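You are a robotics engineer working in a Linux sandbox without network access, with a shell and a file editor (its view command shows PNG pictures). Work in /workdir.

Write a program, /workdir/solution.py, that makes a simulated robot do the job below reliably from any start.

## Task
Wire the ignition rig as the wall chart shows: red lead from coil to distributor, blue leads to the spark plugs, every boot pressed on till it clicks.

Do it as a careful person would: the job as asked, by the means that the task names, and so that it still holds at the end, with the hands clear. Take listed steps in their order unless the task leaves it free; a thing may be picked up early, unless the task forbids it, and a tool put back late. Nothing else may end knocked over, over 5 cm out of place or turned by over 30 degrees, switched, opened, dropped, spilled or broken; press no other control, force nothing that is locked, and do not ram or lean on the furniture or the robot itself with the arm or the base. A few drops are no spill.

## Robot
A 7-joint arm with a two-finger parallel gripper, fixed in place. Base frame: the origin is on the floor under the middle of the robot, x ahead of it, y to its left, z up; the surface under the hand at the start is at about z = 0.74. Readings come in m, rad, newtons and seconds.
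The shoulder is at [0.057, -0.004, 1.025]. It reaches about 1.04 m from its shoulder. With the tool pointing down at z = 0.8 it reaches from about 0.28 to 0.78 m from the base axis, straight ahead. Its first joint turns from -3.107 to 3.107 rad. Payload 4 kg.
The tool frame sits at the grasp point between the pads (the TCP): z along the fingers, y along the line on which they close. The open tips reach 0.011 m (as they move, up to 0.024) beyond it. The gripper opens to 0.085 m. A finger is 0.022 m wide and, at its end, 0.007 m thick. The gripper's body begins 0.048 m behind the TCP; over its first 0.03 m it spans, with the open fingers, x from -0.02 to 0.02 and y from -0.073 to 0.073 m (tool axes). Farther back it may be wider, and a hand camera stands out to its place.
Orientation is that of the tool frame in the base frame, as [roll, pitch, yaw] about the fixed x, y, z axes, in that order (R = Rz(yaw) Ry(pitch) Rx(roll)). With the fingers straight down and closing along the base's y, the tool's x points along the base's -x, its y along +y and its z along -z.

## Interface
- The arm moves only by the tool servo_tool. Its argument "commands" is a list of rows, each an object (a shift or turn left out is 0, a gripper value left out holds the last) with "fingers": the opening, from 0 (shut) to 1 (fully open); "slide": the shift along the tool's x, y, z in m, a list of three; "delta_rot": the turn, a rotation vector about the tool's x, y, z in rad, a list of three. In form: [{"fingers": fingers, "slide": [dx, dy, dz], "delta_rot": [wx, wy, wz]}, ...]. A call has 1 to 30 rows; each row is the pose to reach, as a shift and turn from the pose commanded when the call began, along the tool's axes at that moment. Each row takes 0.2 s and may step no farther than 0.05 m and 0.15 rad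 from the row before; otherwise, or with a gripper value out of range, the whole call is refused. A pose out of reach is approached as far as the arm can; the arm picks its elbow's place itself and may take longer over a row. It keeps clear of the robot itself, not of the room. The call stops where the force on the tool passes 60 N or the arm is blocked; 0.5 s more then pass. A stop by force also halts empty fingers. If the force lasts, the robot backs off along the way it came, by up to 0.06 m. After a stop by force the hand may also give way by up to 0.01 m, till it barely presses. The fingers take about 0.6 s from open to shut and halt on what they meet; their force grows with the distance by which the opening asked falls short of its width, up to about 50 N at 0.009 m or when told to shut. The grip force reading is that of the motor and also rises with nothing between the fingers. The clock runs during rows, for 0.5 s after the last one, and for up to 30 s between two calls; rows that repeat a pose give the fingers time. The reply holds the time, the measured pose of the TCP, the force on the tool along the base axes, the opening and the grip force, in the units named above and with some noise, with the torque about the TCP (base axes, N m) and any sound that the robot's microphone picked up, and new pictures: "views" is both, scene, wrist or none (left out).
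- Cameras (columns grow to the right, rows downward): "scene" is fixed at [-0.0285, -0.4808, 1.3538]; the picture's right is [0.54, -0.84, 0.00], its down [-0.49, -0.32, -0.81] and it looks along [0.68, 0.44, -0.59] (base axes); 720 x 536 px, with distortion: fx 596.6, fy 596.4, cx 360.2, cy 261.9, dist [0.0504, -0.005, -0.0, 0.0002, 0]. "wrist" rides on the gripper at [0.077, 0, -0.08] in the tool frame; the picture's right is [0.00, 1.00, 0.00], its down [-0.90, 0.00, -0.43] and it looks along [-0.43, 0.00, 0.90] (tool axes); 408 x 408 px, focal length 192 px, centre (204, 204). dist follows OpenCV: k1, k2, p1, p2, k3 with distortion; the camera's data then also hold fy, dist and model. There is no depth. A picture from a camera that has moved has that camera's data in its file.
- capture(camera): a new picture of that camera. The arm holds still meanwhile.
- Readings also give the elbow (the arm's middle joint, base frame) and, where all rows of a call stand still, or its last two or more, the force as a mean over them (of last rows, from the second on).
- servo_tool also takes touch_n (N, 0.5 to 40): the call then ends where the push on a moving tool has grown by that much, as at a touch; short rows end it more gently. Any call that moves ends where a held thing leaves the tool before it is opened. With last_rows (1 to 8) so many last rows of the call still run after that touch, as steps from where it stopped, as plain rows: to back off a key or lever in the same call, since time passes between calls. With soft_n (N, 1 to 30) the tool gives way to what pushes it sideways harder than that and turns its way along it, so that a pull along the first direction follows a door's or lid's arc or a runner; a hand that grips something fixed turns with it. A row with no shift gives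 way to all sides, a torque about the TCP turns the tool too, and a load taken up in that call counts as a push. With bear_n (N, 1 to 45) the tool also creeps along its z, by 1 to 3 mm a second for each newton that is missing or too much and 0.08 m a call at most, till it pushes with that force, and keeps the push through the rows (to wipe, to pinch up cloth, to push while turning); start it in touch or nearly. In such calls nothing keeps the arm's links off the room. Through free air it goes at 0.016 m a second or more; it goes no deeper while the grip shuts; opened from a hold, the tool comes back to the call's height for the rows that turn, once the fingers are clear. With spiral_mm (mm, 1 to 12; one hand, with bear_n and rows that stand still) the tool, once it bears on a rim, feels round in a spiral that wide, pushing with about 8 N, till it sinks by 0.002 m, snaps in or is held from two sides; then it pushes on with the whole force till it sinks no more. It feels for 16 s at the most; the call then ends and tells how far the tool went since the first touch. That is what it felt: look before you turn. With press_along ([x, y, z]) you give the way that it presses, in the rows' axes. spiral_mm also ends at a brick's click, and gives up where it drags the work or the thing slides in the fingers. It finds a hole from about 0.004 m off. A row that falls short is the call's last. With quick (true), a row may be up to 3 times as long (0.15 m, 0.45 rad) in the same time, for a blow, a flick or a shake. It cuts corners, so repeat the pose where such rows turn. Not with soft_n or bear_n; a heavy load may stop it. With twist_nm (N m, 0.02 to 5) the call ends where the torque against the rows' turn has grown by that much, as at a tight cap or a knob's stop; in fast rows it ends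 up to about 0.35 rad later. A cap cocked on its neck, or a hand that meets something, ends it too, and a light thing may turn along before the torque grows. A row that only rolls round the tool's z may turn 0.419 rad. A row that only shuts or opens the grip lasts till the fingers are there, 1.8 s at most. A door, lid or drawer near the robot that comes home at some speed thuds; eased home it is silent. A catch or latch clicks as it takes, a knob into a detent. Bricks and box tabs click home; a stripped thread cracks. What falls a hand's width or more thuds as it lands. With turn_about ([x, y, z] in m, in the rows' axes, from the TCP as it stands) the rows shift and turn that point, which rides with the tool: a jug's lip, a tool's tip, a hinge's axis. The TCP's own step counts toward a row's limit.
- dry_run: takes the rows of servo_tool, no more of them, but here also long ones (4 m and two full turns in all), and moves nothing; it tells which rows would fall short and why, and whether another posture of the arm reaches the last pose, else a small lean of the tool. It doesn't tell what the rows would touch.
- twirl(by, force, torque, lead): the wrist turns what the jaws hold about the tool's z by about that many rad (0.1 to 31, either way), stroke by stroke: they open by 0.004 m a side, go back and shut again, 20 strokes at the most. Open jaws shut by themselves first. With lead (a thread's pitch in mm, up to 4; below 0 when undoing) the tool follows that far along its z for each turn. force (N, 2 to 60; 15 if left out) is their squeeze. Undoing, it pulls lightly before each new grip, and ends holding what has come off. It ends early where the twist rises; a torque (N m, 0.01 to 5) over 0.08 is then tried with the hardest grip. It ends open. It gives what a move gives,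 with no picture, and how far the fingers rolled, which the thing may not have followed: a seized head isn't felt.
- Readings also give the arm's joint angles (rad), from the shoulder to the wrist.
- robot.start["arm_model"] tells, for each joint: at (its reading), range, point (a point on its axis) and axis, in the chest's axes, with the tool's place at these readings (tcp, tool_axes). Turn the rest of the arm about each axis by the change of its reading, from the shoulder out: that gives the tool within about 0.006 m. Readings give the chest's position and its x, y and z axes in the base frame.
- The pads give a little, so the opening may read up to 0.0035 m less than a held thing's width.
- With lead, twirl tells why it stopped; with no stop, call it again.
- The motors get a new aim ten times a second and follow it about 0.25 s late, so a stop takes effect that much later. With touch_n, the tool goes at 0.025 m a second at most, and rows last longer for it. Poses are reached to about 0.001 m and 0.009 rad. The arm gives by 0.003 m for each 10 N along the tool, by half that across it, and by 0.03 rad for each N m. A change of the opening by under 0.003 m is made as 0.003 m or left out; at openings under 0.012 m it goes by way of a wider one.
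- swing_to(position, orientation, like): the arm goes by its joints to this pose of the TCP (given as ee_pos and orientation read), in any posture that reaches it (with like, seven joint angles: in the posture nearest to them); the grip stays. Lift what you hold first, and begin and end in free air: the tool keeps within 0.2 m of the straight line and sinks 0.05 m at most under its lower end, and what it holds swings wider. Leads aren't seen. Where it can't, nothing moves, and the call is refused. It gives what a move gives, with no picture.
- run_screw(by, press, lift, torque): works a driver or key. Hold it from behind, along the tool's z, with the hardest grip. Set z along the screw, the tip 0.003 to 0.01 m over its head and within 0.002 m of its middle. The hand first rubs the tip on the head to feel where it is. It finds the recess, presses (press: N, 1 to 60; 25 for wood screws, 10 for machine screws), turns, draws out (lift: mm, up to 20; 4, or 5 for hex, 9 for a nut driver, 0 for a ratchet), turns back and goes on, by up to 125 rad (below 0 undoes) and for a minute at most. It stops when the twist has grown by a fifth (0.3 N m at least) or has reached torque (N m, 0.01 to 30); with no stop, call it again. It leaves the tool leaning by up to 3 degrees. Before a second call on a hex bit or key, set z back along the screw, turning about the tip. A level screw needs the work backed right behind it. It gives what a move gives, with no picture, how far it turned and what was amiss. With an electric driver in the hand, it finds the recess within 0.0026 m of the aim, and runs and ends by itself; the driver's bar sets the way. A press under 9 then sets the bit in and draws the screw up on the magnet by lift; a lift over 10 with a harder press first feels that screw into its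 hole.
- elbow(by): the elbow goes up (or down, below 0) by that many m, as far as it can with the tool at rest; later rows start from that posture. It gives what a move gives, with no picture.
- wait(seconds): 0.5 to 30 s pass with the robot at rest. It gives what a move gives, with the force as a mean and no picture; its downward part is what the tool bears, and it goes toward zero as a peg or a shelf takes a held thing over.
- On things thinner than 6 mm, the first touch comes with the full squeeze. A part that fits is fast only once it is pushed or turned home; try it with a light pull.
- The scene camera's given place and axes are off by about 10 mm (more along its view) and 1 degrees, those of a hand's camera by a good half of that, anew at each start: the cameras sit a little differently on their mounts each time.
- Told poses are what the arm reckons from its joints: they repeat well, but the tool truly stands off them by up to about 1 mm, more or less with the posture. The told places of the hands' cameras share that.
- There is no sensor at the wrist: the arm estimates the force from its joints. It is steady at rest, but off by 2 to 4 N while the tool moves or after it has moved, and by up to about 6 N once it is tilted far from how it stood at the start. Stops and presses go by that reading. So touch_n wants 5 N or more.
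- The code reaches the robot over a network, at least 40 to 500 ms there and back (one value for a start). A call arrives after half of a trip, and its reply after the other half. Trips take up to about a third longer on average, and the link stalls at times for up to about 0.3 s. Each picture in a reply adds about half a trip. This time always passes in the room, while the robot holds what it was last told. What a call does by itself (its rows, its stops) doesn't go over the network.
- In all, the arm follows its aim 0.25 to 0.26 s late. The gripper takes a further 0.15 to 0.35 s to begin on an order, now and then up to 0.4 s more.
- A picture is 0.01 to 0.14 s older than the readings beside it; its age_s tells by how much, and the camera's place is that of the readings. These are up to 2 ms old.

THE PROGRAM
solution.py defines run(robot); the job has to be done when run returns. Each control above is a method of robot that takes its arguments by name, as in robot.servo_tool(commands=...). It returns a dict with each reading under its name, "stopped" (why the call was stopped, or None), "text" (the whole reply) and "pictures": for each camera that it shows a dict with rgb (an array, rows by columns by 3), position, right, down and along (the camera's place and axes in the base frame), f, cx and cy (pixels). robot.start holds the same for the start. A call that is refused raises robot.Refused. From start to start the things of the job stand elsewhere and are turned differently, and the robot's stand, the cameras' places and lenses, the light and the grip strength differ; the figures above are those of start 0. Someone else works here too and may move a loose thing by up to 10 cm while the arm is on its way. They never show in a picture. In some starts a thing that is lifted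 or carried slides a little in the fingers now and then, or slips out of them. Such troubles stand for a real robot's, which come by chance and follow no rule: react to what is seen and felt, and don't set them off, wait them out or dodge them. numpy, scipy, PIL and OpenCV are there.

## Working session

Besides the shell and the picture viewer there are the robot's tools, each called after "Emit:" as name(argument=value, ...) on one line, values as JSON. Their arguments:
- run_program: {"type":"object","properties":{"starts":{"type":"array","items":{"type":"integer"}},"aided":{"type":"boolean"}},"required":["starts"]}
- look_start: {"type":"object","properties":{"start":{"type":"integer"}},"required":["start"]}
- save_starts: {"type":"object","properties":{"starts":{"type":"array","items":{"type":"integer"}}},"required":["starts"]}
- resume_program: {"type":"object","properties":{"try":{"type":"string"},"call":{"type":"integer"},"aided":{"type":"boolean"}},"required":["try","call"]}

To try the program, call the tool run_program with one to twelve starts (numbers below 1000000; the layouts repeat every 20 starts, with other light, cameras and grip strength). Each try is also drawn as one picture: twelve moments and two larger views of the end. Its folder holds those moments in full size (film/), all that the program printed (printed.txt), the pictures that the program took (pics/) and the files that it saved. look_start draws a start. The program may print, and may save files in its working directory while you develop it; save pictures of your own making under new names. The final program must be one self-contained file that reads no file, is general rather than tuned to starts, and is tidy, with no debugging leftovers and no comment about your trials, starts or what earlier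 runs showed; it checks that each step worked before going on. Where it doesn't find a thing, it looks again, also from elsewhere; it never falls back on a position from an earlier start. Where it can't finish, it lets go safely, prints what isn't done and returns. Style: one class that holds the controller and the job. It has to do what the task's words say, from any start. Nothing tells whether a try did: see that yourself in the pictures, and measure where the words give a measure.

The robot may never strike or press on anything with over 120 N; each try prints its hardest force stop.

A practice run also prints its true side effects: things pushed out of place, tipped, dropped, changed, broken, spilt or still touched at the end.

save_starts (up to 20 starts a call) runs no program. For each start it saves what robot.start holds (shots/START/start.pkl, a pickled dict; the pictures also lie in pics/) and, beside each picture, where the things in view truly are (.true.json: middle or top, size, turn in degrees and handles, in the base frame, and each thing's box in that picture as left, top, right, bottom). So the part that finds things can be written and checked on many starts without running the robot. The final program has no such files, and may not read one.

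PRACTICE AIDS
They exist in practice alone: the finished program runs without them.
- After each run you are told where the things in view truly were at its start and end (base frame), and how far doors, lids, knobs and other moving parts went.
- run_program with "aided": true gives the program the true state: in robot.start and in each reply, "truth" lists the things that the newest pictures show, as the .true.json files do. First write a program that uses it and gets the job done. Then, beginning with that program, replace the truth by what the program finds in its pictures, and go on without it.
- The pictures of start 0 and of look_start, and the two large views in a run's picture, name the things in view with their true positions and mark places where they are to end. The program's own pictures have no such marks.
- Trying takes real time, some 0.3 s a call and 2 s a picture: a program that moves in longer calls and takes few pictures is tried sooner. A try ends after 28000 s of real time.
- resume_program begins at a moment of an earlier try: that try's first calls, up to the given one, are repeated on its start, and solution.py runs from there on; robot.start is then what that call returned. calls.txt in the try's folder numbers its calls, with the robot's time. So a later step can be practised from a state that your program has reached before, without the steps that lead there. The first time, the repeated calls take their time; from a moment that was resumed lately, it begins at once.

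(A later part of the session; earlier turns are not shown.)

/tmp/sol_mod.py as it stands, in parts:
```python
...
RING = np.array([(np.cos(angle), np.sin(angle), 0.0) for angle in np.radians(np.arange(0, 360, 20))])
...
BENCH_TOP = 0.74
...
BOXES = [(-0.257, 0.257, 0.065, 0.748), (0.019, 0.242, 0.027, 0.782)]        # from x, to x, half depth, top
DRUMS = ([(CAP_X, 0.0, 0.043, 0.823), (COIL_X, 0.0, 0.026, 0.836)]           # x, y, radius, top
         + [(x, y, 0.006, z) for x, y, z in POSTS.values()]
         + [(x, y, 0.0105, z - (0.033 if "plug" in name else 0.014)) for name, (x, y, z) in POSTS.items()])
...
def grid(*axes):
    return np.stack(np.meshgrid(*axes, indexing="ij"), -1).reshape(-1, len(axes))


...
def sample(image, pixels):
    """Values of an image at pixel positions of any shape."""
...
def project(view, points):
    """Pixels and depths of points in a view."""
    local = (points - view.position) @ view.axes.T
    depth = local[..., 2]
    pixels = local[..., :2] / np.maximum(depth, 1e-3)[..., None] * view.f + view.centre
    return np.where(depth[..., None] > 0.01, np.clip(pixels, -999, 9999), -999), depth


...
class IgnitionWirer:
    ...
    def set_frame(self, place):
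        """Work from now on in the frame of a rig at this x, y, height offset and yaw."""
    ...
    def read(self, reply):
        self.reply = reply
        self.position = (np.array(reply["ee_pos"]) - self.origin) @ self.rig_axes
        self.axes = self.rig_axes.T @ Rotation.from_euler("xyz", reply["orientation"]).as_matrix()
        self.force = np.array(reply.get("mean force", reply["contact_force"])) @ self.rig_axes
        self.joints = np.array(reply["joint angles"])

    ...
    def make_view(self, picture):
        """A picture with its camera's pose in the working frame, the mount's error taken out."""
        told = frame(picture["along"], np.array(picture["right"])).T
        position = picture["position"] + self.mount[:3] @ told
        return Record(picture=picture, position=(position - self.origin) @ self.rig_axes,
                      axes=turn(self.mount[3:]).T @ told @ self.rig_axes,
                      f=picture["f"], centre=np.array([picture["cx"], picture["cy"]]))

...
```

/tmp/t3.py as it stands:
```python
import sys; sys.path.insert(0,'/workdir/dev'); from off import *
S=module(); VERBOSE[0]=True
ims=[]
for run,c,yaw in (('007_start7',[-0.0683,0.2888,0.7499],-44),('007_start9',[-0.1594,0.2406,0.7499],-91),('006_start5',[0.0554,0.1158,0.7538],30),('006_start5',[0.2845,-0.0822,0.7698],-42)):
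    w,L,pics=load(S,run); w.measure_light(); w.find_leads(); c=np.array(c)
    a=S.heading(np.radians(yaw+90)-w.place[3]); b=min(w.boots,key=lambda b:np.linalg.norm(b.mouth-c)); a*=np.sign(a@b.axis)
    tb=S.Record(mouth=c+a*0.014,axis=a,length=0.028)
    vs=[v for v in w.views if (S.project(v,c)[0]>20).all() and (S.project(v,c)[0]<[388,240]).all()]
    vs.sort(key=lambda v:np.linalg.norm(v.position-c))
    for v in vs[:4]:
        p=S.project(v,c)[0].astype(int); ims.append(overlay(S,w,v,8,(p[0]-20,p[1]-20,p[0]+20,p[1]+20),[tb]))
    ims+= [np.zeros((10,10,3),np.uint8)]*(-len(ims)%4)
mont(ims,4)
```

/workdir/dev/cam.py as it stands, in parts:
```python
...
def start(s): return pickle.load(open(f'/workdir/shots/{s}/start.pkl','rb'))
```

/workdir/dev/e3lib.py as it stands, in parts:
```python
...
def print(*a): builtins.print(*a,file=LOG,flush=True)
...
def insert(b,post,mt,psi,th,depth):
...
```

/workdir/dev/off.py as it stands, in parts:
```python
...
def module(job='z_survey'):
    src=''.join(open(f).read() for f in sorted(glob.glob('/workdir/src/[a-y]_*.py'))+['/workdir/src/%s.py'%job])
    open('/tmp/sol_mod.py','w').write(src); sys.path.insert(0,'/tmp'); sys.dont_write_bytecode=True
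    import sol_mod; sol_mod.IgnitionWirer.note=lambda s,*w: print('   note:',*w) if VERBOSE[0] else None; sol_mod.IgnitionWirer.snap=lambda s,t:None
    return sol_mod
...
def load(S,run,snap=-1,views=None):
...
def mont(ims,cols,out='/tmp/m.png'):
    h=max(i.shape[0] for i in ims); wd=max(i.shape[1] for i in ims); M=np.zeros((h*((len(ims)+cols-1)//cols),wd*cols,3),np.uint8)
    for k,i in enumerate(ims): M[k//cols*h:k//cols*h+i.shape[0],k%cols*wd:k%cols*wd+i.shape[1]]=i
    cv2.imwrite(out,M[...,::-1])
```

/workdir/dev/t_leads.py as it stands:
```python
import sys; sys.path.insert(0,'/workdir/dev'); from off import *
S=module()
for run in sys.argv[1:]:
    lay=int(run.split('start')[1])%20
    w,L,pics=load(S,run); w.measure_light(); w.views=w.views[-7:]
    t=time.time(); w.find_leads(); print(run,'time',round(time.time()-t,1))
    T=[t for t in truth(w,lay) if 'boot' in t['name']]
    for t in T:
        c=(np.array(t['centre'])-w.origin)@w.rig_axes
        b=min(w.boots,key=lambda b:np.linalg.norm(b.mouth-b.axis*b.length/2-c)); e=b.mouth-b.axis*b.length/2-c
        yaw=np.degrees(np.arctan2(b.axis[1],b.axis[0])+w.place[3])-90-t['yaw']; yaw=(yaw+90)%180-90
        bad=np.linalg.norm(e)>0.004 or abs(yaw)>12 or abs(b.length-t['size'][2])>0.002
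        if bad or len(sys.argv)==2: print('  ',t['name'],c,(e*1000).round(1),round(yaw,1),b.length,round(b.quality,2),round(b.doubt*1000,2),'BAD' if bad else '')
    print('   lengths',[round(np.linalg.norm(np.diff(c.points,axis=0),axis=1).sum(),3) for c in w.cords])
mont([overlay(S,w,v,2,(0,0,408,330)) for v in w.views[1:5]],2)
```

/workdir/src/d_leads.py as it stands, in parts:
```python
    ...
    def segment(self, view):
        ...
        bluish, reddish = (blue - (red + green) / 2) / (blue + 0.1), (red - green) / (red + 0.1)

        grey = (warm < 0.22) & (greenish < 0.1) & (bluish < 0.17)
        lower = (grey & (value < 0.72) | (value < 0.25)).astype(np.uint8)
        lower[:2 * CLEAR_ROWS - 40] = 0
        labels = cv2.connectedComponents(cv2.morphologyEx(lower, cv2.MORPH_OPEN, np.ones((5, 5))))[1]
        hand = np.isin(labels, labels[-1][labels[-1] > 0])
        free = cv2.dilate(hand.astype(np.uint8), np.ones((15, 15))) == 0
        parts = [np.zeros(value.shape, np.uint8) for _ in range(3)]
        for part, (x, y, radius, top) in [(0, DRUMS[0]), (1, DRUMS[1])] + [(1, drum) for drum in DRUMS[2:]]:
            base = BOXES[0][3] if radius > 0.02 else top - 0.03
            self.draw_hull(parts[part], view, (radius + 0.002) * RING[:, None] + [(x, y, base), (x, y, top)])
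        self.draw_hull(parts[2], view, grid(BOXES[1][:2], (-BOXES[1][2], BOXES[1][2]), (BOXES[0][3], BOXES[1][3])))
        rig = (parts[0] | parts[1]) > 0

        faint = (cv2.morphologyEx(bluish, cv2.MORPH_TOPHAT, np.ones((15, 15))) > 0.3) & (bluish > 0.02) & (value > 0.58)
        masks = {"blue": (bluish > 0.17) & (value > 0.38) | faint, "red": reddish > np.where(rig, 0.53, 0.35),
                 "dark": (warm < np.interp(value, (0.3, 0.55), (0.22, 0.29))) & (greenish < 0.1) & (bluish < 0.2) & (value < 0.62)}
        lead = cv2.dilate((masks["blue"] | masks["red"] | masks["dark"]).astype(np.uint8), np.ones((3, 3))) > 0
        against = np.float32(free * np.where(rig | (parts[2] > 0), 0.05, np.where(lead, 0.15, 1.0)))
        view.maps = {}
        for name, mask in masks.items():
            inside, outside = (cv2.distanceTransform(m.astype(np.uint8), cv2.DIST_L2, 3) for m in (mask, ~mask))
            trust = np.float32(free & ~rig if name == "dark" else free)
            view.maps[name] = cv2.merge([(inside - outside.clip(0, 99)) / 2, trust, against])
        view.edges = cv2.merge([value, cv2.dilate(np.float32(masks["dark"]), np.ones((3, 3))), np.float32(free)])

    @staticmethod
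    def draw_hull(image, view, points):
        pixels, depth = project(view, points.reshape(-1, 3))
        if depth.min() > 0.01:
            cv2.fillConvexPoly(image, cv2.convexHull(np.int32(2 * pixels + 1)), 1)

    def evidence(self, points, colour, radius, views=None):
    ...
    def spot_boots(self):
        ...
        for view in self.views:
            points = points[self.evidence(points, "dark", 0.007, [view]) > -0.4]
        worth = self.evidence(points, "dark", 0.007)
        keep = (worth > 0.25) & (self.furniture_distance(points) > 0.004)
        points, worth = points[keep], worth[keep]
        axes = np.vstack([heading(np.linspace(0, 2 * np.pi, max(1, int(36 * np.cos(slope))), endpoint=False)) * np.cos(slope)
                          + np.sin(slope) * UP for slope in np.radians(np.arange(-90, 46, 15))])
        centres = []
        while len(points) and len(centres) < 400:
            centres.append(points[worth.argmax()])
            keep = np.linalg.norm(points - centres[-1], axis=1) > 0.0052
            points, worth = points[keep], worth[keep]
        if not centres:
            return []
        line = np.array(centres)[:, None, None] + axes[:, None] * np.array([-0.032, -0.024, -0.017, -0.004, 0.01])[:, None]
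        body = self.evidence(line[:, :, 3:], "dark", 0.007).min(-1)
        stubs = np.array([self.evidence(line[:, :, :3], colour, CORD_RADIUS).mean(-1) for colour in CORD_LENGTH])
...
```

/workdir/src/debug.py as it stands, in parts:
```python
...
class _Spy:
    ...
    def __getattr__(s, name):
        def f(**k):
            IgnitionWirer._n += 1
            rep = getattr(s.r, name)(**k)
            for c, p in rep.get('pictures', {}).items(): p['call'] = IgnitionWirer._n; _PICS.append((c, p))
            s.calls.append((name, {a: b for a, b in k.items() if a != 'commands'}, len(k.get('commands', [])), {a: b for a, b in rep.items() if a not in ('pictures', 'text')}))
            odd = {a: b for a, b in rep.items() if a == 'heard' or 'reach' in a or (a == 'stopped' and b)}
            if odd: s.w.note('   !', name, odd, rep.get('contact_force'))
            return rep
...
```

```bash
cd /workdir && python3 - <<'E'
p='/workdir/src/d_leads.py'; s=open(p).read()
s=s.replace('''        rig = (parts[0] | parts[1]) > 0
''','''        rig = parts[0] > 0
        rays = np.c_[(grid(*[np.arange(204) * 2.0] * 2)[:, ::-1] - view.centre) / view.f, np.ones(204 ** 2)] @ view.axes
        ground = view.position + rays * (BENCH_TOP - view.position[2]) / np.minimum(rays[:, 2:], -1e-3)
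        on_bench = (abs(ground[:, 0]) < 0.66) & (ground[:, 1] > self.front) & (ground[:, 1] < self.wall + 0.1)
        on_bench = cv2.resize(on_bench.astype(np.uint8).reshape(204, 204), value.shape) > 0
''')
s=s.replace('''        parts = [np.zeros(value.shape, np.uint8) for _ in range(3)]
        for part, (x, y, radius, top) in [(0, DRUMS[0]), (1, DRUMS[1])] + [(1, drum) for drum in DRUMS[2:]]:
            base = BOXES[0][3] if radius > 0.02 else top - 0.03
            self.draw_hull(parts[part], view, (radius + 0.002) * RING[:, None] + [(x, y, base), (x, y, top)])
        self.draw_hull(parts[2], view, grid(BOXES[1][:2], (-BOXES[1][2], BOXES[1][2]), (BOXES[0][3], BOXES[1][3])))
        rig = parts[0] > 0
''','''        rig = self.silhouette(view, [(radius + 0.002) * RING[:, None] + [(x, y, BOXES[0][3]), (x, y, top)]
                                     for x, y, radius, top in DRUMS])
        left, right, half, top = BOXES[1]
        block = self.silhouette(view, [grid((left, right), (-half, half), (BOXES[0][3], top))])
''')
s=s.replace("rig | (parts[2] > 0)","rig | block")
s=s.replace('free & ~rig if name == "dark"','free & on_bench & ~rig if name == "dark"')
s=s.replace('''    def draw_hull(image, view, points):
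        pixels, depth = project(view, points.reshape(-1, 3))
        if depth.min() > 0.01:
            cv2.fillConvexPoly(image, cv2.convexHull(np.int32(2 * pixels + 1)), 1)
''','''    def silhouette(view, bodies):
        """The pixels, at twice the view's size, that these convex bodies cover."""
        image = np.zeros((816, 816), np.uint8)
        for corners in bodies:
            pixels, depth = project(view, corners.reshape(-1, 3))
            if depth.min() > 0.01:
                cv2.fillConvexPoly(image, cv2.convexHull(np.int32(2 * pixels + 1)), 1)
        return image > 0
''')
s=s.replace("len(centres) < 400","len(centres) < 700")
open(p,'w').write(s)
E
sed -i 's/ or abs(yaw)>12/ or abs(yaw)>22/' dev/t_leads.py; python3 dev/t_leads.py 006_start{0,1,2,4,5,6} 007_start{7,9,11,13,3} | grep -v lengths; python3 /tmp/t3.py | head -1
```

```text
   note: leads [('blue', 0.77, [0.82, 0.93]), ('blue', 0.77, [0.63, 0.92]), ('blue', 0.77, [0.79, 0.75]), ('red', 0.76, [0.68, 0.66]), ('blue', 0.76, [0.84, 0.64])] 10
006_start0 time 5.2
   note: leads [('blue', 0.78, [0.63, 0.81]), ('blue', 0.77, [0.72, 0.79]), ('blue', 0.74, [0.77, 0.65]), ('blue', 0.74, [0.69, 0.85]), ('red', 0.73, [0.82, 0.67])] 10
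006_start1 time 4.1
   note: leads [('red', 0.78, [0.76, 0.59]), ('blue', 0.77, [0.63, 0.76]), ('blue', 0.77, [0.66, 0.65]), ('blue', 0.76, [0.66, 0.51]), ('blue', 0.52, [0.64, 0.66])] 10
006_start2 time 5.3
   blue lead long boot [0.2587 0.2868 0.748 ] [-0.3 -2.   5.6] -7.1 0.046 0.66 0.61 BAD
   note: leads [('blue', 0.79, [0.82, 0.53]), ('blue', 0.76, [0.77, 0.47]), ('blue', 0.74, [0.72, 0.8]), ('blue', 0.73, [0.65, 0.63]), ('red', 0.72, [0.78, 0.41])] 10
006_start4 time 5.1
   note: leads [('blue', 0.79, [0.61, 0.76]), ('blue', 0.77, [0.74, 0.82]), ('blue', 0.74, [0.85, 0.77]), ('blue', 0.73, [0.61, 0.77]), ('red', 0.33, [0.77, 0.02])] 10
006_start5 time 3.3
   red lead short boot [ 0.2845 -0.0822  0.7698] [-1.8  7.4  6.6] 89.7 0.028 0.02 3.38 BAD
   note: leads [('blue', 0.76, [0.76, 0.87]), ('blue', 0.75, [0.69, 0.78]), ('blue', 0.74, [0.54, 0.29]), ('blue', 0.71, [0.57, 0.4]), ('red', 0.68, [0.73, 0.5])] 10
006_start6 time 4.6
   note: leads [('blue', 0.79, [0.76, 0.9]), ('blue', 0.77, [0.77, 0.83]), ('blue', 0.77, [0.85, 0.78]), ('red', 0.73, [0.78, 0.66]), ('blue', 0.72, [0.74, 0.76])] 10
007_start7 time 5.6
   note: leads [('red', 0.82, [0.74, 0.89]), ('blue', 0.81, [0.91, 0.73]), ('blue', 0.8, [0.75, 0.9]), ('blue', 0.79, [0.83, 0.86]), ('blue', 0.78, [0.89, 0.83])] 10
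007_start9 time 6.3
   note: leads [('blue', 0.8, [0.88, 0.72]), ('blue', 0.79, [0.9, 0.87]), ('blue', 0.79, [0.79, 0.8]), ('blue', 0.76, [0.88, 0.89]), ('red', 0.75, [0.7, 0.41])] 10
007_start11 time 6.3
   note: leads [('blue', 0.84, [0.73, 0.83]), ('red', 0.79, [0.75, 0.67]), ('blue', 0.78, [0.86, 0.81]), ('blue', 0.78, [0.73, 0.83]), ('blue', 0.76, [0.73, 0.83])] 10
007_start13 time 5.6
   note: leads [('blue', 0.81, [0.83, 0.79]), ('blue', 0.81, [0.86, 0.78]), ('blue', 0.8, [0.87, 0.87]), ('blue', 0.79, [0.8, 0.78]), ('red', 0.79, [0.74, 0.64])] 10
007_start3 time 5.9
   note: leads [('blue', 0.81, [0.87, 0.79]), ('blue', 0.81, [0.84, 0.83]), ('blue', 0.8, [0.87, 0.81]), ('blue', 0.76, [0.88, 0.87]), ('red', 0.75, [0.71, 0.65])] 10
```

```bash
cd /workdir && cat > /tmp/t4.py <<'E'
import sys; sys.path.insert(0,'/workdir/dev'); from off import *
S=module(); VERBOSE[0]=False
w,L,pics=load(S,'007_start13'); print(w.joint_range.T)
co=np.load('/workdir/dev/coarse.npy')
out=[]
for i in range(20):
    st=pickle.load(open('/workdir/shots/%d/start.pkl'%i,'rb')); v=S.IgnitionWirer(types.SimpleNamespace(start=st)); v.set_frame([co[i,1],co[i,2],0,co[i,3]]); out.append('%d:%s z0=%.2f'%(i,v.shoulder.round(2),v.position[2]))
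print('  '.join(out))
# top view of the bench from the start pictures
ims=[]
for run in ('006_start1','007_start11','006_start4'):
    w,L,pics=load(S,run); v=w.make_view(L['start']['pictures']['wrist'])
    P=S.grid(np.arange(0.45,-0.3,-0.002),np.arange(-0.9,1.5,0.002),[0.74])[:,[1,0,2]]
    im=S.sample(v.picture['rgb'],S.project(v,P)[0]).reshape(375,-1,3).copy()
    for x in np.arange(-0.8,1.5,0.2): cv2.putText(im,'%.1f'%x,(int((x+0.9)/0.002),12),0,0.4,(255,255,0)); cv2.line(im,(int((x+0.9)/0.002),0),(int((x+0.9)/0.002),30),(255,255,0))
    ims.append(im)
mont(ims,1)
E
python3 /tmp/t4.py; grep -n -i -E "spiral|snap|sank" runs/005_start1/printed.txt | cut -c1-700 | head -8
```

```text
[[-3.0543 -2.1991 -3.0543  0.0349 -3.0543 -2.042  -3.0543]
 [ 3.0543  2.1991  3.0543  2.5307  3.0543  2.042   3.0543]]
0:[ 0.25 -0.36  1.02] z0=1.05  1:[ 0.3  -0.33  1.02] z0=1.12  2:[ 0.21 -0.34  1.02] z0=1.10  3:[ 0.25 -0.35  1.02] z0=1.03  4:[ 0.27 -0.35  1.02] z0=1.10  5:[ 0.23 -0.35  1.02] z0=1.03  6:[ 0.27 -0.37  1.02] z0=1.07  7:[ 0.29 -0.27  1.02] z0=1.05  8:[ 0.39 -0.28  1.02] z0=1.10  9:[ 0.37 -0.41  1.02] z0=1.08  10:[ 0.25 -0.38  1.02] z0=1.12  11:[ 0.29 -0.28  1.02] z0=1.10  12:[ 0.32 -0.36  1.02] z0=1.10  13:[ 0.3  -0.42  1.02] z0=1.13  14:[ 0.34 -0.37  1.02] z0=1.08  15:[ 0.27 -0.29  1.02] z0=1.03  16:[ 0.26 -0.4   1.02] z0=1.06  17:[ 0.32 -0.34  1.02] z0=1.12  18:[ 0.36 -0.4   1.02] z0=1.11  19:[ 0.27 -0.42  1.02] z0=1.10
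```

View /tmp/m.png

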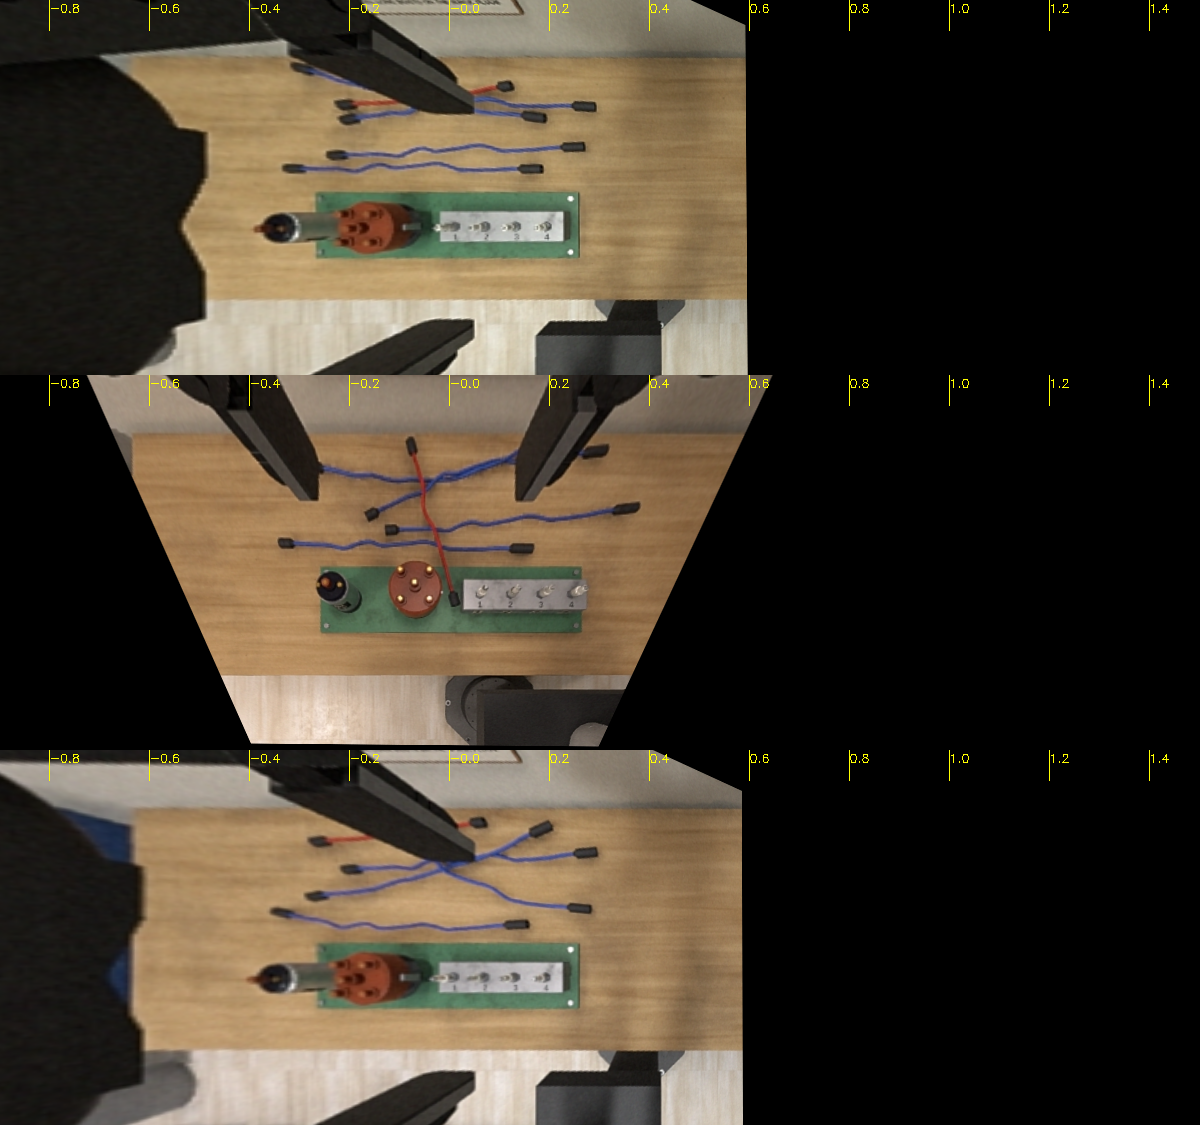

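```bash
cd /workdir && cat > /tmp/t4.py <<'E'
import sys,glob; sys.path.insert(0,'/workdir/dev'); from off import *
S=module(); VERBOSE[0]=False
ims=[]
for run in ('006_start1','006_start4','006_start0','006_start6'):
    w,L,pics=load(S,run)
    vs=[v for v in w.views if (S.project(v,np.array([[0.8,0.1,0.74],[1.0,0.1,0.74]]))[0]>0).all() and (S.project(v,np.array([[0.8,0.1,0.74],[1.0,0.1,0.74]]))[0]<[408,250]).all()]
    if not vs: continue
    v=vs[0]
    P=S.grid(np.arange(0.45,-0.3,-0.003),np.arange(-0.9,1.5,0.003),[0.74])[:,[1,0,2]]
    im=S.sample(v.picture['rgb'],S.project(v,P)[0]).reshape(250,-1,3).copy()
    for x in np.arange(-0.8,1.5,0.2): cv2.putText(im,'%.1f'%x,(int((x+0.9)/0.003),12),0,0.4,(255,255,0)); cv2.line(im,(int((x+0.9)/0.003),0),(int((x+0.9)/0.003),250),(255,255,0))
    ims.append(im)
mont(ims,1)
E
python3 /tmp/t4.py; ls runs/005_start1; grep -i -E "snap|sank" runs/005_start1/log.txt | cut -c1-900 | head -5
```

```text
calls.txt
film
film.png
log.pkl
log.txt
pics
printed.txt
solution.py
57 t=105.3 spiral stopped in row 4: it sank and bears again, or is held from two sides; the commanded pose is now the measured one [-0.0007  0.0006 -0.0122] [ 0.4169 -0.3885  0.8542] F [0.8, 0.1, 1.1] {'the tool went since the first touch': [0.0015, 0.0024, -0.0131], 'heard': 'snap', 'stopped in row 4': 'it sank and bears again, or is held from two sides; the commanded pose is now the measured one'}
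```

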